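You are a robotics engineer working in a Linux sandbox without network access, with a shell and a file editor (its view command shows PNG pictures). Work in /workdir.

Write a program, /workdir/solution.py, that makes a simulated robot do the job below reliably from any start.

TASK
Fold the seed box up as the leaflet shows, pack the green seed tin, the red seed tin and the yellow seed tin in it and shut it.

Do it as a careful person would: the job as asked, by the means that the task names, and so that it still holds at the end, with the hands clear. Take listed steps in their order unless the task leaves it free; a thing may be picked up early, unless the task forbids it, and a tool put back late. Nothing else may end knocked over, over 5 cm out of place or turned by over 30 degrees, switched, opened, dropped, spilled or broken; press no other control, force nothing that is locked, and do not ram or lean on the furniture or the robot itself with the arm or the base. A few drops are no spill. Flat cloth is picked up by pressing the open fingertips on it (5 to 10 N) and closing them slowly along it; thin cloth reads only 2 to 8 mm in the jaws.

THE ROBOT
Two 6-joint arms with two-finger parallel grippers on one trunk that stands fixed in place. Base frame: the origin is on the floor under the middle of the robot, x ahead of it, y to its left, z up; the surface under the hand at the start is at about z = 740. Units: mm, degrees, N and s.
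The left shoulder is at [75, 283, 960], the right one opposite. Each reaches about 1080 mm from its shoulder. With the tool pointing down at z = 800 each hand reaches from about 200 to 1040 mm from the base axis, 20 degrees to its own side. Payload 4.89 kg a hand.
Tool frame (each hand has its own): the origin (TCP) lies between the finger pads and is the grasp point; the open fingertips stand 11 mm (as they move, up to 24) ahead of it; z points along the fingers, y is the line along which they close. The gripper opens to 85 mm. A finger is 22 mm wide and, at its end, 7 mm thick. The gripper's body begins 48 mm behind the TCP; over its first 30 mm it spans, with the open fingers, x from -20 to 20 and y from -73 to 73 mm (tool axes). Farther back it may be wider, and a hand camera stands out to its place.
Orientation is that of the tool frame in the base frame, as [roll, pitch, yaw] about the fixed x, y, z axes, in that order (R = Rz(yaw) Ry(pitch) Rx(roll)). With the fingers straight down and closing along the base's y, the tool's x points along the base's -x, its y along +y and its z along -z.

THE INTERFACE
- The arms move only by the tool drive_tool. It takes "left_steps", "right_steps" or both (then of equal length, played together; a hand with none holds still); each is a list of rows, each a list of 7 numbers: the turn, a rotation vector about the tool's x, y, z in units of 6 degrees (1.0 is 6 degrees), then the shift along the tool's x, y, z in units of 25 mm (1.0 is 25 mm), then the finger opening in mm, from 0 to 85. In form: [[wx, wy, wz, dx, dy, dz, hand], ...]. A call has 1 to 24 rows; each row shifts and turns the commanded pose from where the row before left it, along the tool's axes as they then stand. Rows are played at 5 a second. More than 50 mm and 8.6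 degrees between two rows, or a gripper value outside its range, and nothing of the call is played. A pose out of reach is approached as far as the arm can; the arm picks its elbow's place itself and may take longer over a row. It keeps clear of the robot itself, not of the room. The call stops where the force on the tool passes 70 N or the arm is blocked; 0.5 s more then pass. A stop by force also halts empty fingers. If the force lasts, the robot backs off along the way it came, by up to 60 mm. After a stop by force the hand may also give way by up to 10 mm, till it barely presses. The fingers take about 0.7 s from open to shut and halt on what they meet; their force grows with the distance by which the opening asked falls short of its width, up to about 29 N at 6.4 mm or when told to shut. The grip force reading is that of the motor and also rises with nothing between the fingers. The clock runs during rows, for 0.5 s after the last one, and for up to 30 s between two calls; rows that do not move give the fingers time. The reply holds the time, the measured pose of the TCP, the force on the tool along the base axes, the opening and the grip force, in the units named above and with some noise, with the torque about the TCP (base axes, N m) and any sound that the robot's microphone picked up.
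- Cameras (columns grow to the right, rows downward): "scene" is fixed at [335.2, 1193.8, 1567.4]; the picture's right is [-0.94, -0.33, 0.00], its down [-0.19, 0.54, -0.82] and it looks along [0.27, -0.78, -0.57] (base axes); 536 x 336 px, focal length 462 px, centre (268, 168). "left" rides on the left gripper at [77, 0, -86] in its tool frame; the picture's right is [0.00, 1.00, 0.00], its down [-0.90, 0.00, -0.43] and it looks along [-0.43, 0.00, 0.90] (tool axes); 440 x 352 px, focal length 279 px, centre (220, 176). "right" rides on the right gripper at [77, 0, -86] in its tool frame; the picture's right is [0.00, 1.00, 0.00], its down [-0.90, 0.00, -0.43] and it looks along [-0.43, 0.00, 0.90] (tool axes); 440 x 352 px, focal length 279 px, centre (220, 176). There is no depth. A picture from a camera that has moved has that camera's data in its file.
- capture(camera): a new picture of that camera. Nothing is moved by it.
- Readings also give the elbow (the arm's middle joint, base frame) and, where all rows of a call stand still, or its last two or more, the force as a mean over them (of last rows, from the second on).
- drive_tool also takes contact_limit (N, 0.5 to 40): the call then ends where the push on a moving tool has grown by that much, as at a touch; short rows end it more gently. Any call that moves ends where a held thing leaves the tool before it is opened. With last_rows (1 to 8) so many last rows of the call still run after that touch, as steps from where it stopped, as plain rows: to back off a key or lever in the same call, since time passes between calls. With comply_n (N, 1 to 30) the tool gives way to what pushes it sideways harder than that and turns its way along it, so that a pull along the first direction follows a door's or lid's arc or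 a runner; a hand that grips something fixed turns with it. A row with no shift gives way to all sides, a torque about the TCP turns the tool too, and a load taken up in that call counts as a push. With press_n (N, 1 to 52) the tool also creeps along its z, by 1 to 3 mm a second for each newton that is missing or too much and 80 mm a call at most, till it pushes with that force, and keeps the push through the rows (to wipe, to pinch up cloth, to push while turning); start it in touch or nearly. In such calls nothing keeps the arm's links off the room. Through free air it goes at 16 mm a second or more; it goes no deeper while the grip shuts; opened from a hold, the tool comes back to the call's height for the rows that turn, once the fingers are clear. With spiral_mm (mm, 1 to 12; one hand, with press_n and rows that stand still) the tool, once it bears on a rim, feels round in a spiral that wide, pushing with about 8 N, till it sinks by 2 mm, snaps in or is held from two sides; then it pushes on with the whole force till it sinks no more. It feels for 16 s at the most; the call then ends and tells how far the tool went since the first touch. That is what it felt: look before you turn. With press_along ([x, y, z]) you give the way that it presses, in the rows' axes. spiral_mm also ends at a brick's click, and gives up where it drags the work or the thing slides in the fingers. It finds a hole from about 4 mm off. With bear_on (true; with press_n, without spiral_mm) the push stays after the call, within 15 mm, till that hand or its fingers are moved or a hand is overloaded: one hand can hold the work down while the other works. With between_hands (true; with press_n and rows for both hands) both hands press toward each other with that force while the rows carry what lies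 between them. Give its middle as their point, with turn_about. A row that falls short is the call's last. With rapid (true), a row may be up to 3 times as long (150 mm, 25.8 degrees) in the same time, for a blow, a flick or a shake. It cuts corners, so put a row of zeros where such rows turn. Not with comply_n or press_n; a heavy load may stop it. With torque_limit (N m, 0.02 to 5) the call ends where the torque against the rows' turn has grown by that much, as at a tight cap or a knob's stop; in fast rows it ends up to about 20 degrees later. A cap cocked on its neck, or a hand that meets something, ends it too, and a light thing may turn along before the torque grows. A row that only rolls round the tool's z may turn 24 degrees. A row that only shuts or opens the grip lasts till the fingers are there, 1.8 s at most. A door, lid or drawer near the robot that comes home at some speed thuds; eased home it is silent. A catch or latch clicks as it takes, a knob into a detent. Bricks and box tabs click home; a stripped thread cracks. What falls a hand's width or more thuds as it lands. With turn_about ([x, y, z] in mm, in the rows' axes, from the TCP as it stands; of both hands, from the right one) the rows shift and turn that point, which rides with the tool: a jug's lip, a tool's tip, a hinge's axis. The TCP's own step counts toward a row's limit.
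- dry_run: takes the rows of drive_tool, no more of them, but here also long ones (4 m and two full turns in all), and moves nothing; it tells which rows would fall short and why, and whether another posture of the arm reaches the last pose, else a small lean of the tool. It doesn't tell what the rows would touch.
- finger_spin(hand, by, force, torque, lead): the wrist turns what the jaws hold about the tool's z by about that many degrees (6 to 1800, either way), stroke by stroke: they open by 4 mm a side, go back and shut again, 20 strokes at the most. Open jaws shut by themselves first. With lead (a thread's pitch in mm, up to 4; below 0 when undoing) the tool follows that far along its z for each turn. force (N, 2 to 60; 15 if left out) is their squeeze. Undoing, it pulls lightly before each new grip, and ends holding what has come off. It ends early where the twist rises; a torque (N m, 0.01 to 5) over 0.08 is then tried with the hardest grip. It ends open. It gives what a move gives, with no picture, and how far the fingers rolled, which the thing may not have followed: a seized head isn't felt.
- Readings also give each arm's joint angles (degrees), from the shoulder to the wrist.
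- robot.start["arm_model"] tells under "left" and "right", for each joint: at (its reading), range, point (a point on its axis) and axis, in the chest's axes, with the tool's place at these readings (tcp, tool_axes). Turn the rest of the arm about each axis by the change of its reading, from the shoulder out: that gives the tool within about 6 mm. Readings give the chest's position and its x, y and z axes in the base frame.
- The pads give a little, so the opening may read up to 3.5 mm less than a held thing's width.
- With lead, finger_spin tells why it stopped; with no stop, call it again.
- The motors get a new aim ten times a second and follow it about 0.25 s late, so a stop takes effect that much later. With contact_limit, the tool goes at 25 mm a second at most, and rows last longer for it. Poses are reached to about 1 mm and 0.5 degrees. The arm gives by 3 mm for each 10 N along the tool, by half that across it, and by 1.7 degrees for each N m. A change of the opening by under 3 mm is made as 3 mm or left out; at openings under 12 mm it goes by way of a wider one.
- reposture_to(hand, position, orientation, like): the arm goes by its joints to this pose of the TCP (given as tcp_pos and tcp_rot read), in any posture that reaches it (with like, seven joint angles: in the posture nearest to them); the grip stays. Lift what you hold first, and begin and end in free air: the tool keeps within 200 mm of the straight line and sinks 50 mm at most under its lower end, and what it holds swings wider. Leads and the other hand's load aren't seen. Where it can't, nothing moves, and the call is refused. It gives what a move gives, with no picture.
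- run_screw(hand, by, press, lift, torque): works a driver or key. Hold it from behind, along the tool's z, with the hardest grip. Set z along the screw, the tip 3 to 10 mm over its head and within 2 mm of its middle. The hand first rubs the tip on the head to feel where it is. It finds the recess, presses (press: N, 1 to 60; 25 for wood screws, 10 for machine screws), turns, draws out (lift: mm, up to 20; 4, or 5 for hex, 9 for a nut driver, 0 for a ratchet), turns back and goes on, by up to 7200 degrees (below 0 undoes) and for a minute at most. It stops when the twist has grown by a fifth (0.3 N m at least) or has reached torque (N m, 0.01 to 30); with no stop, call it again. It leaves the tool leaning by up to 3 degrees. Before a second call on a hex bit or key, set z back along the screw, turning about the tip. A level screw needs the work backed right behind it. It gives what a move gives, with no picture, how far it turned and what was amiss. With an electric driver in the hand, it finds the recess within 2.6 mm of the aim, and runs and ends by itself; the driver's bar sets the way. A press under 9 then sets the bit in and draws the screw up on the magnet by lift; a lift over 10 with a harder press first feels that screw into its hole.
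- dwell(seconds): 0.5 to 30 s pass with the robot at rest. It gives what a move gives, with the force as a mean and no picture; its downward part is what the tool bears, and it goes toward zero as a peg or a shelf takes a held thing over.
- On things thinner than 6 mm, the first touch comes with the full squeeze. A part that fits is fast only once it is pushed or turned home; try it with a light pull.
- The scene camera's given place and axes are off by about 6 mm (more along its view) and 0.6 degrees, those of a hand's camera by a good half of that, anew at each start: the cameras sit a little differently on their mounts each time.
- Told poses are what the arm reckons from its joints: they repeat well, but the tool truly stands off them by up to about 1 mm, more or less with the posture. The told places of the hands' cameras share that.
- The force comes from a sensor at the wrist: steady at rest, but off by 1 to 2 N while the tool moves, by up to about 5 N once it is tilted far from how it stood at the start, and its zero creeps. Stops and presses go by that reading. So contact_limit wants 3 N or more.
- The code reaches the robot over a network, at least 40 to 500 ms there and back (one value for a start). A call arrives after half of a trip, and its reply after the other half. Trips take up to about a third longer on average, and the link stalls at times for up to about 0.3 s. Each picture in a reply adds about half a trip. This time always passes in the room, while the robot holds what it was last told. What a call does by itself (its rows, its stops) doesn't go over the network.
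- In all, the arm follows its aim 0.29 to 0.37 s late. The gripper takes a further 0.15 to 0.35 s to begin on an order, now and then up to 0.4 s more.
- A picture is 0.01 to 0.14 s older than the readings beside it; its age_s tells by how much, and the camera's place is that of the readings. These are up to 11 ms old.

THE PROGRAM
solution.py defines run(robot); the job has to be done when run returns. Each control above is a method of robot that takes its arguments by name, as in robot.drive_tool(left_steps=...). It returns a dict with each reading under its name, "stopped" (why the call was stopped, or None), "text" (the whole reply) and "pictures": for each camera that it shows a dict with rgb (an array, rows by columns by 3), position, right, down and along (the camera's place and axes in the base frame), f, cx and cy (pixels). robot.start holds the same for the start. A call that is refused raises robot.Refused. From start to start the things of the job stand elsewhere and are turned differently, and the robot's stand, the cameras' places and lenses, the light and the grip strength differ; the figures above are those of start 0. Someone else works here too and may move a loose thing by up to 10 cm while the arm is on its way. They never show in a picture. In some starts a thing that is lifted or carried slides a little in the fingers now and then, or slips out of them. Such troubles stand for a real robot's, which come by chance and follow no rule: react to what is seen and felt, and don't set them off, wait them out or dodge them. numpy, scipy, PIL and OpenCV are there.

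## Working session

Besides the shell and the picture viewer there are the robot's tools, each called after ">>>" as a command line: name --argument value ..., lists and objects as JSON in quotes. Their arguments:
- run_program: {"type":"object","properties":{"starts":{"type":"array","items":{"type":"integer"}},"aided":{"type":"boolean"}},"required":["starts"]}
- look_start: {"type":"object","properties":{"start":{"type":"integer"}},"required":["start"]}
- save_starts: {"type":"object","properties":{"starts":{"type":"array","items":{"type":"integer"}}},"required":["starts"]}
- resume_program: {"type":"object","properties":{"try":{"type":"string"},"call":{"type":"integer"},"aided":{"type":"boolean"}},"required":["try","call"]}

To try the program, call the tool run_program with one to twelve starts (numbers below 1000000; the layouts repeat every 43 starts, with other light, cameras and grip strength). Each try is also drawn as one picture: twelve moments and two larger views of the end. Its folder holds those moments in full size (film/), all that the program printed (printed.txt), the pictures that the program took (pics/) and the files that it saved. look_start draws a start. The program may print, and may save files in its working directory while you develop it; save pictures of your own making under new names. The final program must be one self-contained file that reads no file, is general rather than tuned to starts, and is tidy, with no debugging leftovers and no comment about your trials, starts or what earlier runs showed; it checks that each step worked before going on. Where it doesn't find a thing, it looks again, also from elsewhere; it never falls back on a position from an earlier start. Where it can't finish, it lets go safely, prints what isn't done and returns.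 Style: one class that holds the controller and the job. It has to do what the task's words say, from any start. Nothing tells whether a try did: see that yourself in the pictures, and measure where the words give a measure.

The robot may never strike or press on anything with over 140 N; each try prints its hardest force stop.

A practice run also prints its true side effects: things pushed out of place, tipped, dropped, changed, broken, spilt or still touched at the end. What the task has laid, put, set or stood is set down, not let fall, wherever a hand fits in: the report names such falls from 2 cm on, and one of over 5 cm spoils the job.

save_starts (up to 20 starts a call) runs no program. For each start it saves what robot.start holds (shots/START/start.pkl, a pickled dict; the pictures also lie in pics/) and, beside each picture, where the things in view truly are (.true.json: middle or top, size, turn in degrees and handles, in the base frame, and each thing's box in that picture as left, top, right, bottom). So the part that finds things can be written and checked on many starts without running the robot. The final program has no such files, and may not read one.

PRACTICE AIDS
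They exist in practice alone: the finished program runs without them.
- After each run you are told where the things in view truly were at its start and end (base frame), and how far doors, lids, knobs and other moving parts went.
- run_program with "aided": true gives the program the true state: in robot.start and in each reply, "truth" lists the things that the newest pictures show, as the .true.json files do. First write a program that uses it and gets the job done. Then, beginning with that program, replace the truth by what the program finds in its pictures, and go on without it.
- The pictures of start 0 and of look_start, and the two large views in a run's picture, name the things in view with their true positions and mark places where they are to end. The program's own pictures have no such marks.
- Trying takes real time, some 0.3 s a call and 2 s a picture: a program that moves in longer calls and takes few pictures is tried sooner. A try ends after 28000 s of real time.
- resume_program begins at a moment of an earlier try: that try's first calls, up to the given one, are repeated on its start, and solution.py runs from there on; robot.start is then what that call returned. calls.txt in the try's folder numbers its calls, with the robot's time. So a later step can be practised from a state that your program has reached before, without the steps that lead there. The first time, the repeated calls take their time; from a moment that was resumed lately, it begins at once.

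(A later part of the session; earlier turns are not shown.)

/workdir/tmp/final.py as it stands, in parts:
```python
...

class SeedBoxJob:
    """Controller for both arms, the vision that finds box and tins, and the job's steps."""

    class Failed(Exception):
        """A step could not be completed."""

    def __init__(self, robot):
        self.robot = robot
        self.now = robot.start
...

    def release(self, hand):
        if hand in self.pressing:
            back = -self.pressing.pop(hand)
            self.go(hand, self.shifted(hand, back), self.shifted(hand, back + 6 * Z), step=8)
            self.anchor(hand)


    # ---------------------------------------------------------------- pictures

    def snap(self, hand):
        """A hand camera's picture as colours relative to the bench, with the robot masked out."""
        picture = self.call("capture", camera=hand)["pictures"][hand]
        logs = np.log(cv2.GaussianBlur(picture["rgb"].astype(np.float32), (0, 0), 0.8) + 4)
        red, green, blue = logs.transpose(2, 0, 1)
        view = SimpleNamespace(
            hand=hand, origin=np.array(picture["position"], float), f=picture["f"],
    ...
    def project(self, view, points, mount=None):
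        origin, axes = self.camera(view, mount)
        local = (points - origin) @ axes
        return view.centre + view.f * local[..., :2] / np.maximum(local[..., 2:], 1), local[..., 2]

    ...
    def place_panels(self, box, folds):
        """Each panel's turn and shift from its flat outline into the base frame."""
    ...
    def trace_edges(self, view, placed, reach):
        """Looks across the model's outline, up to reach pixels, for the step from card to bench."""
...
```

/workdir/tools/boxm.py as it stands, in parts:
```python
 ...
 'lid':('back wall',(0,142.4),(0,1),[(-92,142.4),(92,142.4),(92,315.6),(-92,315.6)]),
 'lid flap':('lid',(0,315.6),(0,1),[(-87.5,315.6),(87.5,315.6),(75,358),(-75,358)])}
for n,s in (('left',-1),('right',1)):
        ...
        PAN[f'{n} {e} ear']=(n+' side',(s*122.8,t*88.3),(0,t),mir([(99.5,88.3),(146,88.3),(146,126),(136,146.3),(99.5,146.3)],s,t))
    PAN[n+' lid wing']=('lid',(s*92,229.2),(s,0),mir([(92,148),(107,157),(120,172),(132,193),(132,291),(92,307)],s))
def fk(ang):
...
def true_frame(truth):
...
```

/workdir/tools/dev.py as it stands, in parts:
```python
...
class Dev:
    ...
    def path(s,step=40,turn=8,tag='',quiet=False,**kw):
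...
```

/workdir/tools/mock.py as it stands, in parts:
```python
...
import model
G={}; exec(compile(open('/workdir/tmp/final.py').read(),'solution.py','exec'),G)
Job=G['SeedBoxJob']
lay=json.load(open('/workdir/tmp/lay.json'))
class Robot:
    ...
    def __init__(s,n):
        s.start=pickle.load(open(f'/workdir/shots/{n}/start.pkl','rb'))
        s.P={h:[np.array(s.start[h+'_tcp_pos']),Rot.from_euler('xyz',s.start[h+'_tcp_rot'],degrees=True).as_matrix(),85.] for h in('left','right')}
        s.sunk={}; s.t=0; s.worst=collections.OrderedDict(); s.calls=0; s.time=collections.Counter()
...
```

```bash
cd /workdir; cut -c1-190 runs/030_start18/log.txt | sed -n '/calibrate/,$p' | grep -v "travel<calibrate" | sed -n '7,200p'
```

```text
      fit (766,87.8,-1.2) m418 s0.82 err(1.1,0.4,-0.2) left[0.01, 1.94, -3.07, 0.6, 0.16, -0.17] right[0.03, 2.88, -5.17, -0.01, -0.02, -0.3]
## 78 fold_sides real 223s
79 145 travel<pin |l5 (-0.2,171,176) w0.0 
80 149 travel<pin |r14 (0.4,-24.7,63.2) w0.0 
81 152 land<pin conta=6 |r7 (-0.7,-25.6,7.7) w0.0 
82 154 press<bear_down press=45 |r6 (-1.9,-26.0,2.7) w0.0 e(-1.9,-1.4,-3.8) F(-1.6,5.4,45.3) 
83 156 travel<look |l2 (-0.0,170,175) w0.0 |r F(-1.4,5.1,45.5) 
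84 156 look<pin CAP left 
      fit (766,89.2,-1.9) m59 s0.97 err(1.2,1.7,-1.0)
      fit (766,89.2,-1.9) m59 s0.97 err(1.2,1.7,-1.0)
## 84 fold_side_near real 243s
85 160 travel<catch_edge |l15 (-168,19.3,13.1) w0.0 |r F(-1.1,5.3,45.7) 
86 161 catch_edge<swing |l3 (-166,20.1,0.2) w0.0 |r F(-1.1,5.3,45.2) 
87 163 press<catch_edge press=20 |l8 (-155,21.1,-1.0) w0.0 e(3.6,0.7,-1.7) F(-17.7,4.6,1.8) |r F(6.2,2.5,44.5)  BOX(768.6,85.8,-1.8)
88 166 press<swing press=20 |l13 (-142,21.4,33.6) w0.0 e(-3.4,1.2,0.8) F(-13.9,3.8,5.1) |r F(7.1,2.8,44.5) LS=42
89 169 swing<fold_side |l11 (-77.2,20.3,26.9) w0.0 e(-1.7,0.1,3.4) F(-5.3,-0.2,8.8) |r F(6.5,3.1,44.1) LBE=-7 LFE=-7 LS=139
90 170 swing<fold_side |l1 (-75.6,20.2,24.9) w0.0 e(-1.9,0.1,4.7) F(-7.3,0.0,11.6) |r F(7.0,2.6,44.4) LBE=-16 LFE=-16 LS=143
91 172 back_off<fold_side |l5 (-141,20.6,36.5) w0.0 |r F(6.3,2.4,44.6) LBE=-3 LFE=-3 LS=74
92 176 travel<look |l15 (-1.1,170,175) w0.0 |r F(5.9,2.8,44.9) 
93 176 look<fold_side CAP left 
      fit (770,87.7,-2.8) m63 s0.91 err(0.8,2.0,-1.0)
      fit (770,87.7,-2.8) m64 s0.94 err(0.8,2.0,-1.0)
      likeliest 0 [80]
      fit (770,87.3,-2.8) m64 s0.93 err(0.9,1.5,-1.0) near side=77
   == fold_side('near',) -> True
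## 93 fold_side_far real 288s
94 180 travel<catch_edge |l15 (168,20.7,11.1) w0.0 |r F(5.3,2.5,44.8) 
95 181 catch_edge<swing |l2 (167,19.7,1.6) w0.0 |r F(5.4,2.1,45.2) 
96 183 press<catch_edge press=20 |l8 (155,21.6,3.8) w0.0 e(-4.5,1.6,3.1) F(19.2,-0.3,-0.5) |r F(-1.2,0.7,46.4) RS=2 BOX(766.1,85.7,-1.3)
97 186 press<swing press=20 |l13 (139,21.3,37.3) w0.0 e(1.8,1.1,4.5) F(13.6,1.2,5.0) |r F(-2.1,0.5,46.0) RS=45
98 189 swing<fold_side |l11 (77.4,20.9,27.7) w0.0 e(1.8,0.6,4.2) F(6.9,1.2,5.9) |r F(-2.7,0.5,46.3) RBE=-4 RFE=-4 RS=137
99 190 swing<fold_side |l1 (75.7,20.7,25.8) w0.0 e(1.9,1.0,6.4) F(6.2,1.7,10.2) |r F(-2.2,0.6,45.9) RBE=-11 RFE=-11 RS=141
100 192 back_off<fold_side |l5 (139,19.7,37.2) w0.0 |r F(-3.3,0.6,46.5) RBE=-0 RFE=-0 RS=73
101 196 travel<look |l15 (-0.9,170,174) w0.0 |r F(-2.4,0.2,46.3) 
102 196 look<fold_side CAP left 
      fit (771,85.2,-1.1) m50 s0.89 err(5.3,-0.6,-0.0)
      fit (771,85.2,-1.1) m50 s0.89 err(5.3,-0.6,-0.0)
      likeliest 0 [80]
      fit (768,86.9,-1.9) m52 s0.91 err(1.9,1.1,-0.8) far side=77
   == fold_side('far',) -> True
## 102 fold_ears real 332s
## 102 fold_back_ear_near real 332s
103 198 travel<fold_back_ear |l8 (-124,120,43.1) w0.0 e(0.1,0.7,33.1) F(-1.6,1.0,4.8) |r F(-2.7,-0.4,6.5) >> 'stopped in row 8 (left hand): the force ['stopped in row 8 (left hand): the forc
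104 200 let_go |l3 (-124,120,44.8) w11.6 e(-0.2,0.2,2.0) F(-0.5,1.0,4.0) |r F(-0.5,1.5,5.2) LBE=-0 LS=80
105 202 let_go |l2 (-124,143,108) w11.9 |r F(-1.4,1.2,5.6) LBE=-2 LS=74
106 204 release<let_go |r6 (3.0,-24.2,42.7) w0.0 e(3.0,-1.3,23.1) 
107 206 let_go |r3 (3.0,-24.0,42.6) w11.9 
108 207 let_go |r2 (2.8,-60.7,102) w11.9 
```

```bash
cd /workdir; cat exp/e12.py; cat tools/prims.py | head -80
```

```text
import sys; sys.path.insert(0,'/workdir/tools')
from prims import *
H=A(0,91.4,1.5)
def lidp(th,L,r):
    d=lambda a:A(0,cos(a),sin(a))
    return H+51*d(th)+r*d(th+L)+1.5*d(th+L-90)
def run(robot):
    d=P(robot); W=d.W; d.frame(716,15,0); d.sync()
    d.watch=('LLW','RLW','LF','L','BW','LBE')
    R=rz(-90)@D; c=A(0,315.6,1.5); e=A(0,1,0); r=32; cp=(-11,0)
    pt=lambda a:c+e*(r*cos(a)+1.5*sin(a))+Z*(r*sin(a)-1.5*cos(a))
    d.path(left=[d.C(pt(a),R,cp) for a in np.linspace(75,165,8)],quiet=True)
    d.path(left=[d.C(pt(165),R,cp)]*8,press_n=15,along=[0,0,-1],bear_on=True,quiet=True); d.dwell(8); d.resync('left')
    d.path(left=[d.C(pt(a),R,cp) for a in np.linspace(165,80,5)[1:]]+[d.C(pt(80)+e*15+Z*50,R,cp)],tag='off'); d.aim['left']=d.pose('left')
    d.release('right',100)
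    d.hold('right',0,5,rx(20)@D,30); d.sync()
    R=rx(-20)@rz(-90)@D; d.watch=('LBE','RBE','LS','RS','WT')
    for su in (-1,1):
        Hh=A(su*96.5,88.3,10); pt=lambda a,w:W(Hh+40*A(-su*sin(a),cos(a),0)+A(su*(w/2+3)*(w>0),0,0),R,w)
        p=pt(35,0)
        d.path(left=[(p[0]+Z*80,R,0),p,pt(60,0)],tag='ear')
        d.path(left=[pt(60,w) for w in (20,35,50,65,65)],tag='open')
        d.path(left=[pt(a,65) for a in np.linspace(60,135,8)],tag='round')
        d.path(left=[W([su*(99-w/2),55,10],R,w) for w in (40,30,20,12)]+[W([su*93.5,55,10],R,0)]*15,tag='pinch')
        d.path(left=[W([su*(101-w/2),55,10],R,w) for w in (25,40,40)]+[W([su*81,75,70],R,40),W([su*81,90,100],R,40)],tag='off')
    d.release('right',40); d.watch=('LLW','RLW','LF','L','BW','LBE','RBE')
    d.hold('right',30,30,rx(33)@D,30); d.sync()
    g=A(-91.5,235,12); R0=rx(-40)@rz(-90)@D
    d.path(left=[W(g+Z*80,R0,40),W(g,R0,40)])
    d.path(left=[W(g,R0,0)]*5,tag='pinch')
    at=lambda a,w=0:W(H+rx(a)@(g-H),rx(a)@R0,w)
    for a0,a1 in ((0,30),(30,60),(60,90)):
        d.path(left=[at(a) for a in np.linspace(a0,a1,7)[1:]],tag='lift')
    d.dwell(5)
    d.path(left=[at(a) for a in np.linspace(90,55,7)[1:]],tag='lower')
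    p,R,_=at(55,40)
    d.path(left=[(p,R,40)]*3+[(p-R[:,2]*75,R,40)],tag='let go'); d.cap('left'); d.sync()
    R=rx(-50)@D; cp=(0,-7)
    d.path(left=[W([0,260,260],rx(-10)@D),W([0,340,200],rx(-30)@D),d.C(lidp(25,0,150),R,cp)],tag='behind'); d.cap('left')
    for seg in (((35,0),(50,0),(65,0)),((80,3),(90,8)),((91,20),(91,35))):
        d.path(left=[d.C(lidp(*x,135),R,cp) for x in seg],step=12,tag='raise')
    p,Rr=d.pose('right'); d.resync('right')
    d.path(right=[(p+Z*3,Rr,0),W([30,-30,65],Rr),W([30,-130,100],Rr),W([0,-200,80],rx(20)@D)],tag='out'); d.aim['right']=d.pose('right')
    d.cap('right')
    for L,l in ((45,-45),(55,-40),(65,-35),(72,-30),(78,-27),(84,-25),(90,-25)):
        d.path(left=d.C(lidp(91,L,135),rx(l)@D,cp),step=5,contact_limit=10,tag=f'shut {L}')
    d.path(left=[d.C(lidp(91,90,135),rx(l)@D,cp)]*8,press_n=15,along=[0,0,-1],tag='press')
    d.cap('right')
    d.release('left',120); d.cap('left'); d.dwell(5); d.cap('right')
from dev import *
from boxm import *
Z=A(0,0,1)
def other(h): return 'left' if h=='right' else 'right'
sin=lambda a:np.sin(np.radians(a)); cos=lambda a:np.cos(np.radians(a))
class P(Dev):
    def sync(s):
        if 'seed box' in s.truth: s.frame(*true_frame(s.truth))
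    def resync(s,h,f0=0):
        p,R=s.pose(h); F=np.array(s.now[h+'_contact_force'])-f0
        s.aim[h]=(p-F*A(.33,.33,.25),R)
    def C(s,p,R,c,g=0):
        return s.W(np.array(p,float)-R@A(c[0],c[1],0),R,g)
    def at(s,h,c):
        return s.tip(h)+s.B.T@s.pose(h)[1]@A(c[0],c[1],0)
    def up(s,h,z=90):
        p,R=s.aim[h]; s.path(**{h:(p+Z*max(0,z-s.tip(h)[2]),R,s.g[h])},quiet=True); 
    def hold(s,h,u,v,R,n=40,z=3):
        s.path(**{h:[s.W([u,v,80],R),s.W([u,v,z+4],R)]},quiet=True)
        s.path(**{h:[s.W([u,v,z+2],R)]*6},press_n=n,along=[0,0,-1],bear_on=True,tag='hold')
    def release(s,h,z=90):
        p,R=s.pose(h); F=np.array(s.now[h+'_contact_force'])
        s.resync(h); s.path(**{h:[(p+Z*2,R,0),(p+Z*z,R,0)]},quiet=True); s.aim[h]=s.pose(h)
    def lift(s,h,c,e,L,R,cp,N=20,top=36):
        """c hinge point, e outward; cp contact point of the tip"""
        c=A(*c,0); e=A(*e,0)
        s.path(**{h:[s.C(c+e*(L+8)+Z*70,R,cp),s.C(c+e*(L+8)+Z*8,R,cp),s.C(c+e*(L+6)-Z*1.0,R,cp)]},tag='down')
        s.path(**{h:[s.C(c+e*(L-2)-Z*1.0,R,cp)]*7},press_n=N,along=-e,tag='edge')
        t=s.at(h,cp)
        s.path(**{h:[s.C(t+L*(e*(cos(a)-1)+Z*sin(a)),R,cp) for a in np.linspace(0,top,13)[1:]]},press_n=N,along=-e*cos(12)-Z*sin(12),tag='lift')
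        s.resync(h)
    def fold(s,h,c,e,L,R,peak,N=20):
        sx=np.sign(-R[:,0]@A(*e,0)); sy=-np.sign(R[2,1])
        cp=(11*sx,5*sy)
        s.lift(h,c,e,L,R,cp,N)
        s.sync(); c=A(*c,1.5); e=A(*e,0); r=L-13
        pt=lambda a:c+e*(r*cos(a)+1.5*sin(a))+Z*(r*sin(a)-1.5*cos(a))
        s.path(**{h:[s.C(pt(a),R,cp) for a in np.linspace(55,peak,12)]},tag='fold')
        for k in range(2):
            err=pt(peak)-s.at(h,cp); p,Ra=s.aim[h]
            s.path(**{h:(p+s.B@err,Ra,0)},tag='fix')
        s.path(**{h:[s.C(pt(a),R,cp) for a in np.linspace(peak,80,5)[1:]]+[s.C(pt(80)+e*15,R,cp),s.C(pt(80)+e*15+Z*50,R,cp)]},tag='off')
        s.aim[h]=s.pose(h)
    def ear(s,h,su,sv,R,peak=122,r=42,z=12):
        H=A(su*96.5,sv*88.3,z); pt=lambda a:H+r*A(-su*sin(a),sv*cos(a),0)
        s.path(**{h:[s.W(H+A(su*58,sv*35,70),R),s.W(H+A(su*58,sv*35,0),R)]+[s.W(pt(a),R) for a in np.linspace(-35,peak,12)]},tag='ear')
        s.path(**{h:[s.W(pt(a),R) for a in np.linspace(peak,45,4)[1:]]+[s.W(pt(45)+Z*70,R)]},tag='off')
```

```bash
cd /workdir; cat > tools/off.py <<'EOF'
"""offline access to the views of a dev run"""
import sys, glob, pickle, json, os
sys.path.insert(0,'/workdir/tools')
import numpy as np, cv2
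from PIL import Image
from boxm import true_frame
np.set_printoptions(precision=2,suppress=True,linewidth=200)
G={}; exec(compile(open('/workdir/tmp/final.py').read(),'solution.py','exec'),G); Job=G['SeedBoxJob']
def calls(run): return sorted(int(os.path.basename(p)[1:4]) for p in glob.glob(f'/workdir/runs/{run}/v[0-9]*.pkl'))
def load(run,n):
    d=pickle.load(open(f'/workdir/runs/{run}/v{n:03d}.pkl','rb')); h=d['hand']
    p=f'/workdir/runs/{run}/pics/{n:03d}_{h}'; pic=json.load(open(p+'.json')); pic['rgb']=np.array(Image.open(p+'.png').convert('RGB'))
    j=Job.__new__(Job); j.__dict__.update(d['state']); j.call=lambda *a,**k:{'pictures':{h:pic}}
    v=j.snap(h); v.rgb=pic['rgb']; v.where=d['where']; v.n=n; v.ttins=d['ttins']; v.truth=d['truth']
    try: v.tb=np.array(true_frame(d['truth']))
    except Exception: v.tb=None
    ren=lambda k:k.replace('left','near').replace('right','far').replace('lid wing','wing').replace('lid flap','flap')
    v.tf={ren(k):x['now'] for k,x in d['truth'].items() if 'now' in x}
    return j,v
def draw(j,v,box=None,folds=None,scale=2,gain=8):
    box=j.box if box is None else box; folds=j.folds if folds is None else folds
    im=cv2.resize(v.rgb,None,fx=scale,fy=scale,interpolation=cv2.INTER_CUBIC); placed=j.place_panels(box,folds)
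    m=cv2.resize((~v.clear).astype(np.uint8),None,fx=scale,fy=scale,interpolation=cv2.INTER_NEAREST)>0; im[m]=im[m]*0.7+np.array([0,0,50])
    P=lambda p:tuple(int(round(c)) for c in (np.clip(p,-5e3,5e3)+0.5)*scale-0.5)
    for name,(R,t) in placed.items():
        pts=np.array([(u,w,3) for u,w in G['PANELS'][name][3]])@R.T+t; px,dep=j.project(v,pts)
        if dep.min()>20:
            for a,b in zip(px,np.roll(px,-1,0)): cv2.line(im,P(a),P(b),(0,255,255),1)
    tr=j.trace_edges(v,placed,6)
    if tr:
        for nm,sp,nr,px in zip(tr.names,tr.spots,tr.normals,tr.pixels):
            R,t=placed[nm]; q=j.project(v,R@sp+t)[0]; r=(px-q)@nr
            cv2.line(im,P(q),P(q+nr*r*gain),(255,0,0),1); cv2.circle(im,P(px),1,(255,255,0),-1)
    cv2.putText(im,f'{v.n} {v.hand} {v.where}',(4,14),0,0.5,(255,255,0),1)
    return im
def sheet(ims,cols=2,out='/workdir/tmp/m.png'):
    while len(ims)%cols: ims.append(0*ims[0])
    Image.fromarray(np.vstack([np.hstack(ims[i:i+cols]) for i in range(0,len(ims),cols)])).save(out)
EOF
cat > tmp/c2.py <<'EOF'
from off import *
from scipy.optimize import least_squares
run=sys.argv[1]
V=[load(run,n) for n in calls(run)]
V=[(j,v) for j,v in V if v.tb is not None]
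for hand in ('left','right'):
    S=[(j,v) for j,v in V if v.hand==hand and max(v.tf.values())<5]
    x=np.zeros(9)
    def res(x,T):
        out=[]
        for j,v,placed,tr in T:
            pts=np.array([placed[n][0]@s+placed[n][1] for n,s in zip(tr.names,tr.spots)])
            px=j.project(v,pts,x[:6])[0]; q=(px-v.centre)/v.f; px=v.centre+v.f*q*(1+x[7]+x[6]*(q**2).sum(1,keepdims=True))
            out.append(((px-tr.pixels)*tr.normals).sum(1)+x[8])
        return np.concatenate(out)
    for reach in (12,6,4):
        T=[]
        for j,v in S:
            j.mounts[hand]=x[:6]; pl=j.place_panels(v.tb,dict.fromkeys(j.folds,0)); tr=j.trace_edges(v,pl,reach)
            if tr and len(tr.names): T.append((j,v,pl,tr))
        x0=least_squares(lambda y:res(np.r_[y,0,0,0],T),x[:6],loss='cauchy',f_scale=1).x
        x=np.r_[x0,0,0,0]
    r0=res(x,T); print(hand,len(S),'mount only',x0,'mad',np.median(abs(r0)))
    x1=least_squares(res,x,args=(T,),loss='cauchy',f_scale=1).x; r=res(x1,T); print('   with k,f,bias',np.round(x1,3).tolist(),'mad',np.median(abs(r)))
    if hand=='left':
        sel=[t for t in T if 'calib' in t[1].where][:3]+T[-1:]
        sheet([draw(j,v,v.tb,dict.fromkeys(j.folds,0)) for j,v,_,_ in sel])
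EOF
PYTHONPATH=tools python3 tmp/c2.py 030_start10;PYTHONPATH=tools python3 tmp/c2.py 030_start11; PYTHONPATH=tools python3 tmp/c2.py 030_start18
```

```text
Traceback (most recent call last):
  File "/workdir/tmp/c2.py", line 1, in <module>
    from off import *
  File "/workdir/tools/off.py", line 4, in <module>
    import numpy as np, cv2
ModuleNotFoundError: No module named 'cv2'
Traceback (most recent call last):
  File "/workdir/tmp/c2.py", line 1, in <module>
    from off import *
  File "/workdir/tools/off.py", line 4, in <module>
    import numpy as np, cv2
ModuleNotFoundError: No module named 'cv2'
Traceback (most recent call last):
  File "/workdir/tmp/c2.py", line 1, in <module>
    from off import *
  File "/workdir/tools/off.py", line 4, in <module>
    import numpy as np, cv2
ModuleNotFoundError: No module named 'cv2'
```

View /workdir/tmp/m.png

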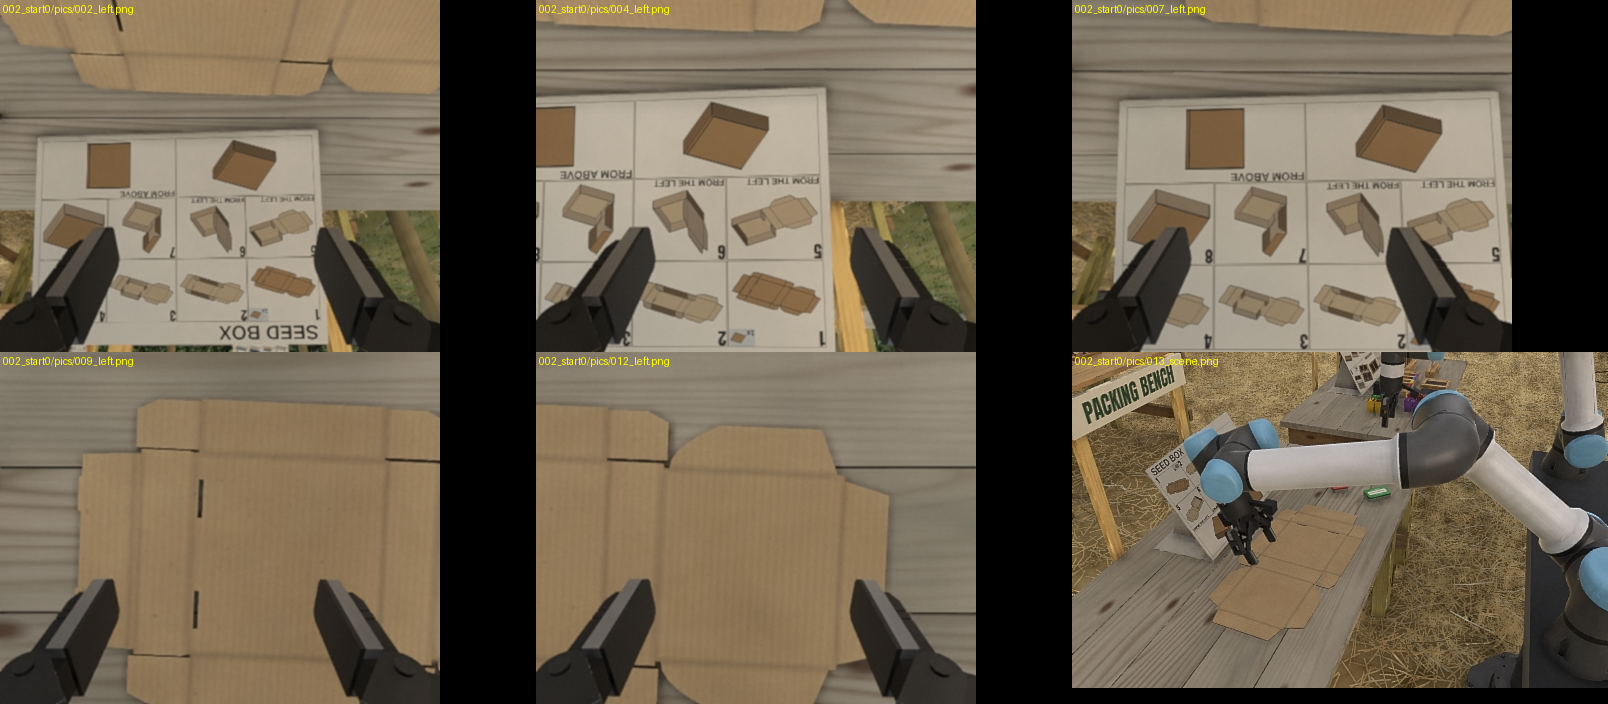

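```bash
cd /workdir; sed -i '1i import sys; sys.path.insert(0,"/workdir/tools")' tmp/c2.py; for r in 030_start10 030_start11 030_start18; do python3 tmp/c2.py $r; done
```

```text
Traceback (most recent call last):
  File "/workdir/tmp/c2.py", line 5, in <module>
    V=[load(run,n) for n in calls(run)]
       ~~~~^^^^^^^
  File "/workdir/tools/off.py", line 12, in load
    p=f'/workdir/runs/{run}/pics/{n:03d}_{h}'; pic=json.load(open(p+'.json')); pic['rgb']=np.array(Image.open(p+'.png').convert('RGB'))
                                                             ~~~~^^^^^^^^^^^
FileNotFoundError: [Errno 2] No such file or directory: '/workdir/runs/030_start10/pics/008_right.json'
Traceback (most recent call last):
  File "/workdir/tmp/c2.py", line 5, in <module>
    V=[load(run,n) for n in calls(run)]
       ~~~~^^^^^^^
  File "/workdir/tools/off.py", line 12, in load
    p=f'/workdir/runs/{run}/pics/{n:03d}_{h}'; pic=json.load(open(p+'.json')); pic['rgb']=np.array(Image.open(p+'.png').convert('RGB'))
                                                             ~~~~^^^^^^^^^^^
FileNotFoundError: [Errno 2] No such file or directory: '/workdir/runs/030_start11/pics/005_right.json'
Traceback (most recent call last):
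  File "/workdir/tmp/c2.py", line 5, in <module>
    V=[load(run,n) for n in calls(run)]
       ~~~~^^^^^^^
  File "/workdir/tools/off.py", line 12, in load
    p=f'/workdir/runs/{run}/pics/{n:03d}_{h}'; pic=json.load(open(p+'.json')); pic['rgb']=np.array(Image.open(p+'.png').convert('RGB'))
                                                             ~~~~^^^^^^^^^^^
FileNotFoundError: [Errno 2] No such file or directory: '/workdir/runs/030_start18/pics/005_right.json'
```

```bash
cd /workdir; ls runs/030_start18/pics/*.png | xargs -n1 basename | tr '\n' ' '; echo; ls runs/030_start18/v*.pkl | xargs -n1 basename | tr '\n' ' '; echo; head -12 runs/030_start18/calls.txt; cat runs/030_start18/pics/002_left.json
```

```text
000_left.png 000_right.png 000_scene.png 002_left.png 003_right.png 006_right.png 015_right.png 021_right.png 024_right.png 026_right.png 029_right.png 033_left.png 042_left.png 049_right.png 051_right.png 054_right.png 058_left.png 067_left.png 073_right.png 076_right.png 078_right.png 082_left.png 086_right.png 088_right.png 091_right.png 095_left.png 097_left.png 099_left.png 107_left.png 118_left.png 129_left.png 
v002.pkl v003.pkl v005.pkl v012.pkl v017.pkl v019.pkl v021.pkl v023.pkl v026.pkl v033.pkl v038.pkl v040.pkl v042.pkl v045.pkl v052.pkl v057.pkl v059.pkl v061.pkl v064.pkl v067.pkl v069.pkl v071.pkl v074.pkl v076.pkl v078.pkl v084.pkl v093.pkl v102.pkl 
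1 1.5 s drive_tool
2 1.6 s capture
3 1.7 s capture
4 5.6 s drive_tool
5 5.7 s capture
6 7.7 s drive_tool
7 9.4 s drive_tool
8 11.3 s drive_tool
9 13.8 s drive_tool
10 15.1 s drive_tool
11 17.2 s drive_tool
12 17.3 s capture
{"position": [463.8, 250.3, 1185.3], "right": [0.0004, 1.0, -0.0006], "down": [0.9013, -0.0001, 0.4332], "along": [0.4332, -0.0006, -0.9013], "f": 279.4, "cx": 220.0, "cy": 176.0, "age_s": 0.031}
```

```bash
cd /workdir; python3 - <<'EOF'
s=open('tools/off.py').read()
s=s.replace("p=f'/workdir/runs/{run}/pics/{n:03d}_{h}';","C=calls(run); p=sorted(glob.glob(f'/workdir/runs/{run}/pics/*.json'))[C.index(n)-len(C)][:-5];")
open('tools/off.py','w').write(s)
EOF
for r in 030_start10 030_start11 030_start18; do python3 tmp/c2.py $r; done
```

```text
Traceback (most recent call last):
  File "/workdir/tmp/c2.py", line 20, in <module>
    j.mounts[hand]=x[:6]; pl=j.place_panels(v.tb,dict.fromkeys(j.folds,0)); tr=j.trace_edges(v,pl,reach)
                                                                               ~~~~~~~~~~~~~^^^^^^^^^^^^
  File "solution.py", line 469, in trace_edges
    keep &= self.on_bench(self.unproject(view, probes[:, -1], 0), 4)
            ~~~~~~~~~~~~~^^^^^^^^^^^^^^^^^^^^^^^^^^^^^^^^^^^^^^^^^^^
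  File "solution.py", line 376, in on_bench
    return (points[..., 0] > self.bench_front + margin) & (points[..., 1] > self.bench_end + margin)
                             ~~~~~~~~~~~~~~~~~^~~~~~~~
TypeError: unsupported operand type(s) for +: 'NoneType' and 'int'
Traceback (most recent call last):
  File "/workdir/tmp/c2.py", line 20, in <module>
    j.mounts[hand]=x[:6]; pl=j.place_panels(v.tb,dict.fromkeys(j.folds,0)); tr=j.trace_edges(v,pl,reach)
                                                                               ~~~~~~~~~~~~~^^^^^^^^^^^^
  File "solution.py", line 469, in trace_edges
    keep &= self.on_bench(self.unproject(view, probes[:, -1], 0), 4)
            ~~~~~~~~~~~~~^^^^^^^^^^^^^^^^^^^^^^^^^^^^^^^^^^^^^^^^^^^
  File "solution.py", line 376, in on_bench
    return (points[..., 0] > self.bench_front + margin) & (points[..., 1] > self.bench_end + margin)
                             ~~~~~~~~~~~~~~~~~^~~~~~~~
TypeError: unsupported operand type(s) for +: 'NoneType' and 'int'
Traceback (most recent call last):
  File "/workdir/tmp/c2.py", line 20, in <module>
    j.mounts[hand]=x[:6]; pl=j.place_panels(v.tb,dict.fromkeys(j.folds,0)); tr=j.trace_edges(v,pl,reach)
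                                                                               ~~~~~~~~~~~~~^^^^^^^^^^^^
  File "solution.py", line 469, in trace_edges
    keep &= self.on_bench(self.unproject(view, probes[:, -1], 0), 4)
            ~~~~~~~~~~~~~^^^^^^^^^^^^^^^^^^^^^^^^^^^^^^^^^^^^^^^^^^^
  File "solution.py", line 376, in on_bench
    return (points[..., 0] > self.bench_front + margin) & (points[..., 1] > self.bench_end + margin)
                             ~~~~~~~~~~~~~~~~~^~~~~~~~
TypeError: unsupported operand type(s) for +: 'NoneType' and 'int'
```

```bash
cd /workdir; sed -i 's/if v.tb is not None\]/if v.tb is not None and j.bench_front]/' tmp/c2.py; for r in 030_start10 030_start11 030_start18; do python3 tmp/c2.py $r 2>&1 | tail -5; done
```

```text
left 10 mount only [-14.27   0.32   6.5   -0.09   2.42   0.5 ] mad 0.3606816992255915
   with k,f,bias [-8.384, 8.494, 30.515, 1.754, 1.435, 0.394, 0.023, -0.109, 1.877] mad 0.33110839001730563
right 16 mount only [ 1.99 -2.8   1.47 -0.08  0.39 -0.43] mad 0.2688381890557517
   with k,f,bias [9.221, -9.69, -30.47, -1.061, -0.631, -0.454, 0.008, 0.089, -0.093] mad 0.2795680006028825
left 10 mount only [-60.54  21.96  37.24   5.43  11.71   1.51] mad 0.1777756852203003
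   with k,f,bias [-42.517, 24.003, 61.893, 6.317, 8.731, 1.297, 0.014, -0.132, 0.448] mad 0.170933446233898
right 17 mount only [-5.93 -1.47 -0.69 -0.42  0.1   0.27] mad 0.2925487194034764
   with k,f,bias [-4.722, -3.151, -9.437, -0.675, -0.089, 0.304, -0.006, 0.025, -0.03] mad 0.26781195825869486
left 9 mount only [-9.02 -1.06  0.81  0.25  1.39 -0.28] mad 0.5991997081961804
   with k,f,bias [-2.344, 1.1, 16.526, 0.704, 0.199, -0.308, 0.008, -0.075, 1.731] mad 0.46075076969382933
right 15 mount only [ 1.49  3.28 -4.86  0.01 -0.2  -0.5 ] mad 0.3729160840701815
   with k,f,bias [0.973, 3.133, -7.207, 0.013, -0.113, -0.367, 0.037, -0.009, 0.646] mad 0.3084156474425892
```

View /workdir/tmp/m.png

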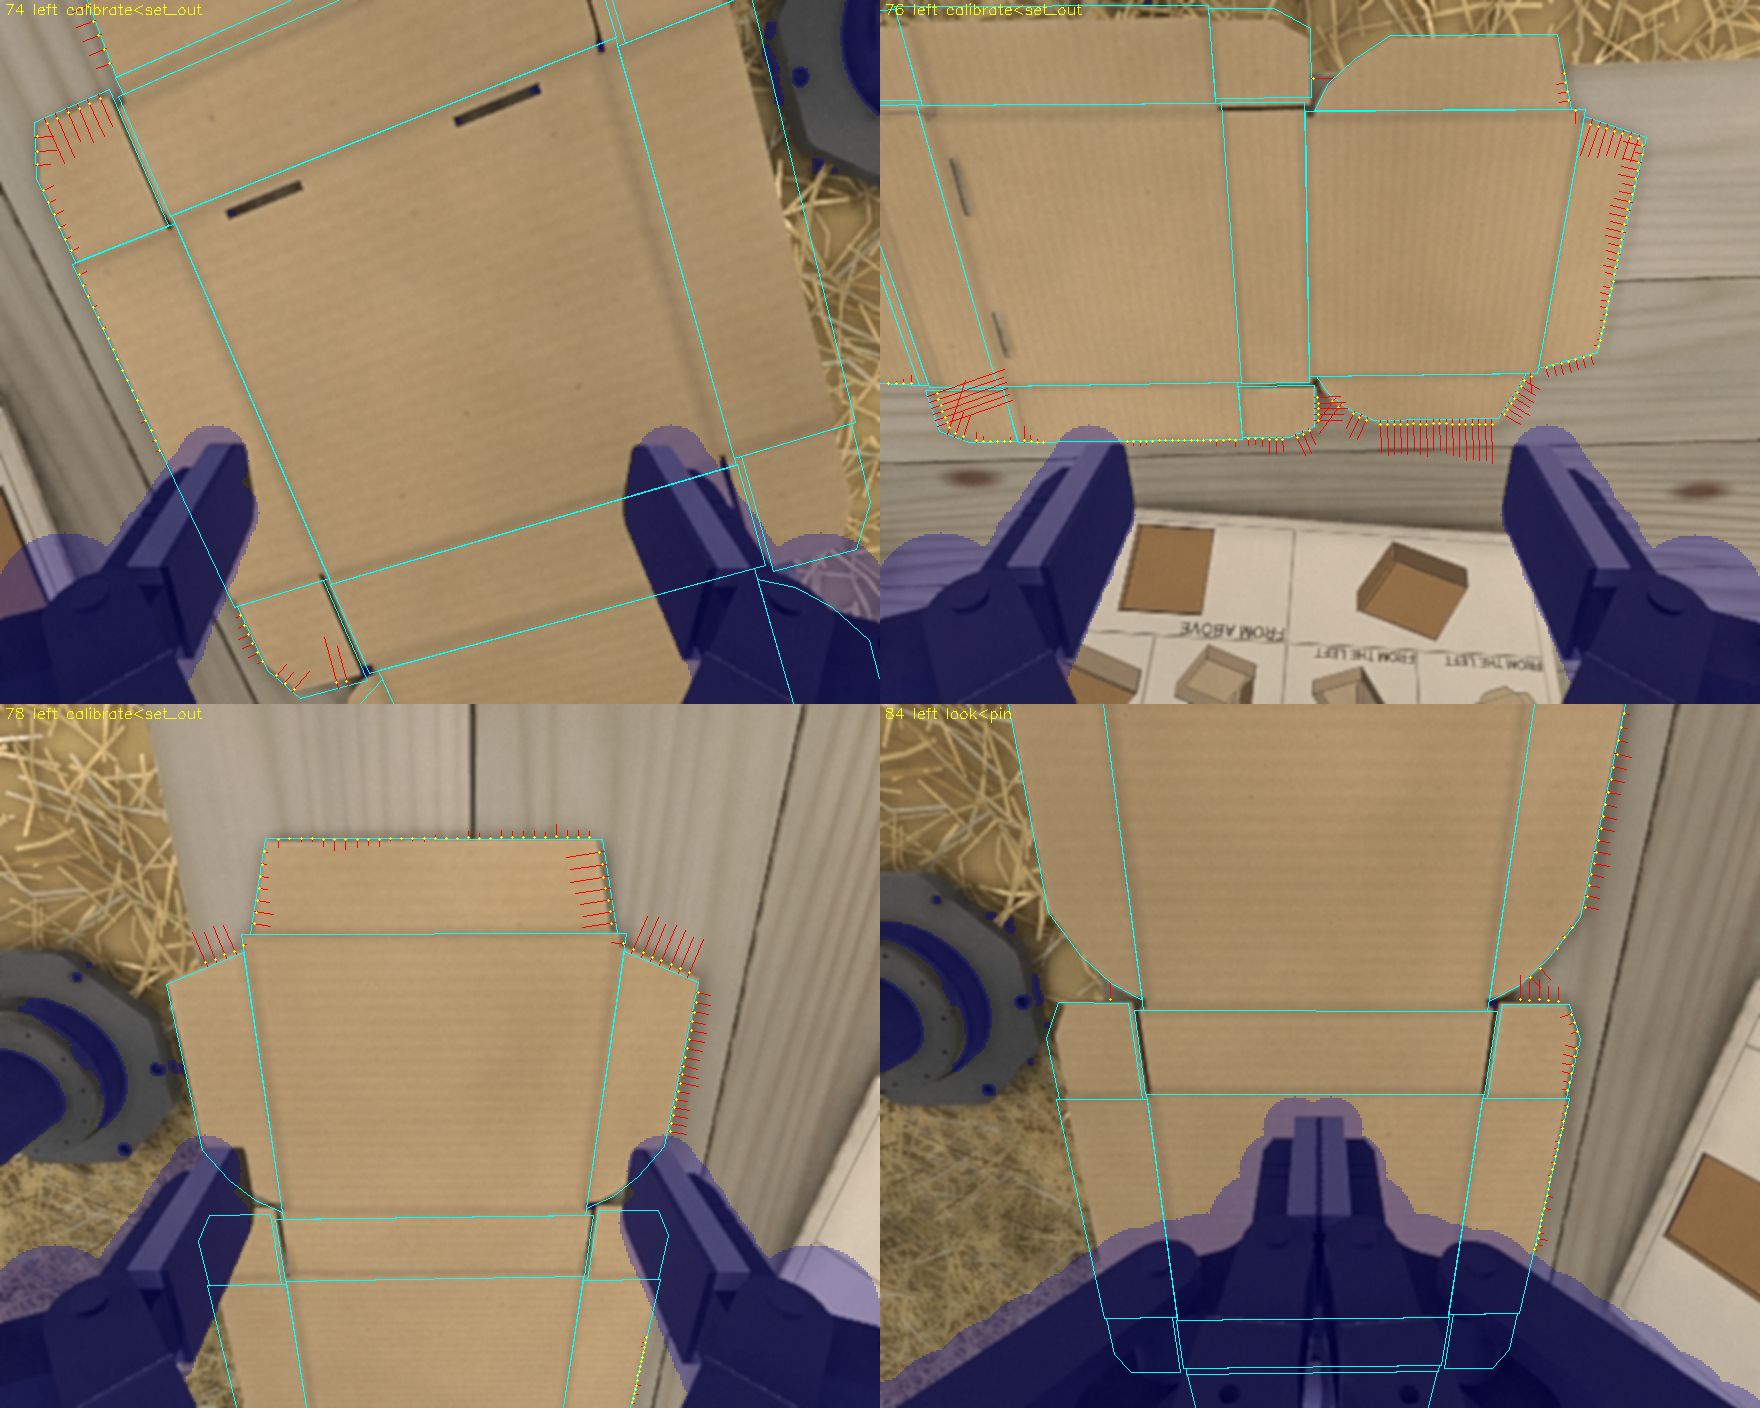

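```bash
cd /workdir; cat tools/vt1.py | head -30; cat > tmp/c3.py <<'EOF'
import sys; sys.path.insert(0,"/workdir/tools")
from off import *
from scipy.optimize import least_squares
from scipy.sparse import lil_matrix
lay=json.load(open('/workdir/tmp/lay.json'))
PAN=G['PANELS']; flat=dict.fromkeys(PAN,0)
data=[]
for run in sys.argv[1:]:
    for n in calls(run):
        j,v=load(run,n); L=lay[run.split('start')[1]]; j.bench_front,j.bench_end=L['front'],L['end']
        if v.tb is not None and max(v.tf.values())<3 and len(v.tf)>4: data.append((run.split('start')[1]+v.hand,j,v))
for n in range(20):
    st=pickle.load(open(f'/workdir/shots/{n}/start.pkl','rb'))
    class R: start=st; capture=staticmethod(lambda camera:st)
    j=Job(R); L=lay[str(n)]; j.bench_front,j.bench_end=L['front'],L['end']
    tr={}
    for p in glob.glob(f'/workdir/shots/{n}/pics/*.true.json'):
        t=json.load(open(p)); t=t['things'] if isinstance(t,dict) else t
        tr.update({x['name'].replace('seed box ',''):x for x in t})
    for h in ('left','right'):
        v=j.snap(h); v.tb=np.array(true_frame(tr)); data.append((str(n)+h,j,v))
keys=sorted({d[0] for d in data}); M={k:np.zeros(6) for k in keys}
def edge_id(name,sp):
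    o=np.array(PAN[name][3],float); best=None
    for i,(a,b) in enumerate(zip(o,np.roll(o,-1,0))):
        t=np.clip((sp[:2]-a)@(b-a)/((b-a)@(b-a)),0,1); d=np.linalg.norm(a+t*(b-a)-sp[:2])
        if best is None or d<best[0]: best=(d,a,b,t)
    _,a,b,t=best; n=np.array([b[1]-a[1],a[0]-b[0]]); n/=np.linalg.norm(n); n*=np.sign(n@((a+b)/2-o.mean(0)))
    A,B=(abs(a[0]),a[1]),(abs(b[0]),b[1])
    if A>B: A,B,t=B,A,1-t
    if A==B: t=0.5
    return (name.replace('near ','').replace('far ',''),A,B),t,n
for it,reach in enumerate((10,5,4)):
    T=[]; E={}
    for k,j,v in data:
        j.mounts[v.hand]=M[k]; pl=j.place_panels(v.tb,flat); tr=j.trace_edges(v,pl,reach)
        if not tr or len(tr.names)<8: continue
        R,t=pl['floor']; ids=[edge_id(n,s) for n,s in zip(tr.names,tr.spots)]
        e=np.array([E.setdefault(i[0],len(E)) for i in ids]); T.append((keys.index(k),j,v,tr,tr.spots@R.T+t,e,np.array([i[1] for i in ids]),np.array([R@np.r_[i[2],0] for i in ids])))
    nm=6*len(keys); sig=np.tile([2,2,2,.25,.25,.25],len(keys))
    def res(x):
        g=x[nm:-2].reshape(-1,2); out=[]
        for k,j,v,tr,P,e,t,n in T:
            px=j.project(v,P+n*(g[e,0]*(1-t)+g[e,1]*t)[:,None],x[6*k:6*k+6])[0]; q=(px-v.centre)/v.f; px=v.centre+v.f*q*(1+x[-2]*(q**2).sum(1,keepdims=True))
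            out.append(((px-tr.pixels)*tr.normals).sum(1)+x[-1])
        return np.concatenate(out+[x[:nm]/sig*0.5,g.ravel()*0.05])
    x=np.r_[np.concatenate([M[k] for k in keys]),np.zeros(2*len(E)+2)]
    S=lil_matrix((len(res(x)),len(x)),dtype=int); r=0
    for k,j,v,tr,P,e,t,n in T: S[r:r+len(e),6*k:6*k+6]=1; S[r:r+len(e),nm:]=1; r+=len(e)
    for i in range(len(x)-2): S[r+i,i]=1
    x=least_squares(res,x,loss='soft_l1',f_scale=0.6,jac_sparsity=S,x_scale='jac',max_nfev=25).x
    M={k:x[6*i:6*i+6] for i,k in enumerate(keys)}
    print('mad',np.median(abs(res(x)[:r])),'n',r,'k,bias',x[-2:])
cnt=np.bincount(np.concatenate([t[5] for t in T]))
for e,i in sorted(E.items()): print(e[0],np.array(e[1]),np.array(e[2]),cnt[i],x[nm+2*i:nm+2*i+2])
for k in keys:
    if k[:2] in('10','11','18'): print(k,M[k])
EOF
time python3 tmp/c3.py 028_start10 028_start18 030_start10 030_start11 030_start18
```

```text
import sys,json,pickle,time; sys.path.insert(0,'/workdir/tools')
src=''.join(open(f'/workdir/src/{f}.py').read() for f in ('a_head','b_ctrl','c_vision')); exec(src)
from PIL import Image
np.set_printoptions(precision=1,suppress=True,linewidth=220)
poses=json.load(open('tmp/poses.json')); lay={}
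class R:
    def capture(s,camera): return {'pictures':s.start['pictures']}
for i in range(20):
    r=R(); r.start=pickle.load(open(f'shots/{i}/start.pkl','rb')); j=SeedBoxJob(r); t0=time.time()
    vs=[j.snap(h) for h in HANDS]
    ok=j.find_bench(vs)
    if not ok: print(i,'no bench'); j.bench_front=430; j.bench_end=-600
    j.box=vec(j.bench_front+190,150,0); b=j.search_box(vs,range(-60,61,4),250); f=j.fit_box(vs[:1],b)
    tr={}
    for c in ('scene','left','right'):
        for x in json.load(open(f'shots/{i}/pics/000_{c}.true.json'))['things']:
            if x['name'] in('seed tin','leaflet'): tr[tuple(x['centre'])]=x
    out=''
    for c in ('green','red','yellow'):
        t=min([t for t in (j.find_tin(v,c) for v in vs) if t],key=lambda t:t.error,default=None)
        if t:
            x=min(tr.values(),key=lambda x:np.hypot(*(t.at-x['centre'][:2]))); out+=f" {c[0]}{t.at-x['centre'][:2]}{wrap(t.turn-x['yaw'],180):.0f}{'' if t.whole else '?'}"
    print(i,j.bench_front,j.bench_end,b-poses[str(i)],f.box-poses[str(i)],f.matched,f'{f.share:.2f} {time.time()-t0:.1f}s',out)
    lay[i]=dict(front=j.bench_front,end=j.bench_end,box=poses[str(i)],things=[(x['name'],*x['centre'][:2],x['yaw'],x.get('size')) for x in tr.values()])
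json.dump(lay,open('tmp/lay.json','w'))
mad 0.23977482908080694 n 12129 k,bias [-0.   -0.58]
mad 0.21657495879021765 n 12140 k,bias [-0.   -0.54]
mad 0.2142994410863196 n 12141 k,bias [-0.   -0.53]
back ear [ 99.5 146.3] [136.  146.3] 491 [3.05 2.2 ]
back ear [136.  146.3] [146. 126.] 268 [1.34 1.73]
back ear [146.   88.3] [146. 126.] 522 [1.17 1.14]
flap [ 75. 358.] [ 75. 358.] 591 [1.66 1.66]
flap [ 75. 358.] [ 87.5 315.6] 290 [1.66 0.97]
front ear [  99.5 -146.3] [ 136.  -146.3] 686 [3.46 3.27]
front ear [ 136.  -146.3] [ 146. -126.] 286 [2.11 2.05]
front ear [ 146. -126.] [146.  -88.3] 565 [1.1  1.24]
inner wall [  35.  -199.3] [  35.  -199.3] 211 [0.94 0.94]
inner wall [  37.  -202.5] [  70.  -202.5] 675 [0.62 0.77]
inner wall [  72.  -199.3] [  91.5 -199.3] 245 [1.16 0.72]
inner wall [  91.5 -199.3] [  94.5 -149.5] 1041 [0.84 0.55]
lid [ 92.  142.4] [ 92.  315.6] 48 [3.41 2.19]
lid [ 92.  315.6] [ 92.  315.6] 6 [2.33 2.33]
side [147.5 -88.3] [147.5  88.3] 3988 [1.5  1.43]
wing [ 92. 148.] [107. 157.] 2 [2.21 4.66]
wing [ 92. 307.] [132. 291.] 285 [3.64 3.86]
wing [107. 157.] [120. 172.] 204 [2.96 2.71]
wing [120. 172.] [132. 193.] 290 [2.48 2.38]
wing [132. 193.] [132. 291.] 1447 [3.85 4.06]
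10left [-0.9   0.99 -1.87  0.11  0.1   0.07]
10right [ 2.32  1.78 -1.06  0.6   0.38 -0.  ]
11left [ 0.67 -4.64  1.13 -0.34  0.28  0.33]
11right [-3.74 -0.83 -0.26 -0.22 -0.25  0.28]
18left [-3.78  0.69 -4.6   0.61  0.49 -0.29]
18right [-0.28  2.57 -6.02 -0.08  0.02 -0.21]
real	0m34.761s
user	0m40.337s
sys	0m0.848s
```

```bash
cd /workdir; grep -n "fold(\|ear(" exp/e[5-9].py | cut -c1-160; grep -h -o "LS=[0-9.]* .*RS=[0-9.]*" runs/01[0-4]_start10/printed.txt | tail -5 | cut -c1-150; cat exp/e8.py exp/e9.py
```

```text
LS=90 L=-0 LF=0 RLW=0 RS=90
LS=90 L=-0 LF=0 RLW=0 RS=90
LS=90.0 RS=90.0
LS=80.8 RS=81.0
LS=81 L=-0 RBE=69 RLW=0 RS=81
import sys; sys.path.insert(0,'/workdir/tools')
from prims import *
def chain(th,wt,iw,s):
    d=lambda a:A(0,-cos(a),sin(a)); a=th+wt+iw
    return A(0,-91.6,1.5)+51*d(th)+7*d(th+wt)+s*d(a)+1.5*d(a-90)
def run(robot):
    d=P(robot); W=d.W; d.sync()
    d.watch=('LS','RS','LFE','RFE','FW','WT','IW')
    R=rz(90)@D
    s=d; h='right'; cp=(-11,0); c=A(0,-91.6,0); e=A(0,-1,0); L=108
    s.path(**{h:[s.C(c+e*(L+8)+Z*8,R,cp),s.C(c+e*(L+6)-Z*1.0,R,cp)]},tag='down')
    s.path(**{h:[s.C(c+e*(L-2)-Z*1.0,R,cp)]*7+[s.C(c+e*(L-2)+Z*(z-1),R,cp) for z in np.cumsum([.5,.7,1,1,1.5,1.5,2,2,2,2,2,2,2,2])]},press_n=12,along=-e,tag='edge')
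    s.resync(h)
    s.path(right=[s.C([0,v,z],rx(l)@R,cp) for v,z,l in ((-180,34,0),(-168,44,5),(-150,51,12))],step=4,tag='push')
    for th in (30,50,70,85,95):
        s.path(right=s.C(chain(th,20,50,35),rx(15)@R,cp),step=5,tag=f'th {th}')
    d.cap('right'); d.sync()
    s.path(right=[s.C(chain(th,20,30,35),rx(15)@R,cp) for th in (80,60,40,20)],step=15,tag='back')
    w=60; R=rx(8)@D; cp=(0,w/2+7)
    d.path(right=d.C([0,-175,70],R,cp,w),tag='turn')
    d.cap('right')
    d.path(right=[d.C(chain(th,20,45,35),R,cp,w) for th in (20,35,50,65,80,92)],step=8,tag='up')
    for wt,iw in ((35,55),(50,60)):
        d.path(right=d.C(chain(92,wt,iw,35),R,(0,w/2+3),w),step=5,tag=f'phi {wt+iw}')
    d.cap('right'); d.cap('left')
    for z,w in ((36,45),(28,36),(20,26),(15,18)):
        d.path(right=[d.C([0,-94,z],D,(0,-w/2),w)]*3,step=4,tag=f'roll {z} {w}')
    d.cap('left')
    d.path(right=[W([0,-88,12],D,0)]*6,tag='pinch')
    d.cap('right'); d.cap('left')
    d.path(right=[W([0,-88,12],D,40)]*4,tag='open')
    d.path(right=W([0,-88,100],D,40),tag='away')
    d.cap('right')
import sys; sys.path.insert(0,'/workdir/tools')
from prims import *
def run(robot):
    d=P(robot); W=d.W; d.frame(712,14.5,0)
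    d.watch=('LS','RS','LFE','RFE','FW','WT','IW')
    d.resync('right'); d.g['right']=0
    d.path(right=[W([0,-77,21],D,34)]*4,tag='open'); d.resync('right')
    d.path(right=[W([0,-77,5],D,34)]*2,step=4,tag='down')
    d.cap('left')
    for w in (26,20,0,0):
        r=d.path(right=[W([0,-94+max(w,14)/2,5],D,max(w,14))[:2]+(w,)]*5,tag='close')
        print(r['right_grip_force'])
    d.cap('right'); d.cap('left')
    p,R=d.aim['right']
    d.path(right=[(p,R,40)]*4,tag='open')
    d.path(right=W([0,-88,100],D,40),tag='away')
    d.cap('right')
```

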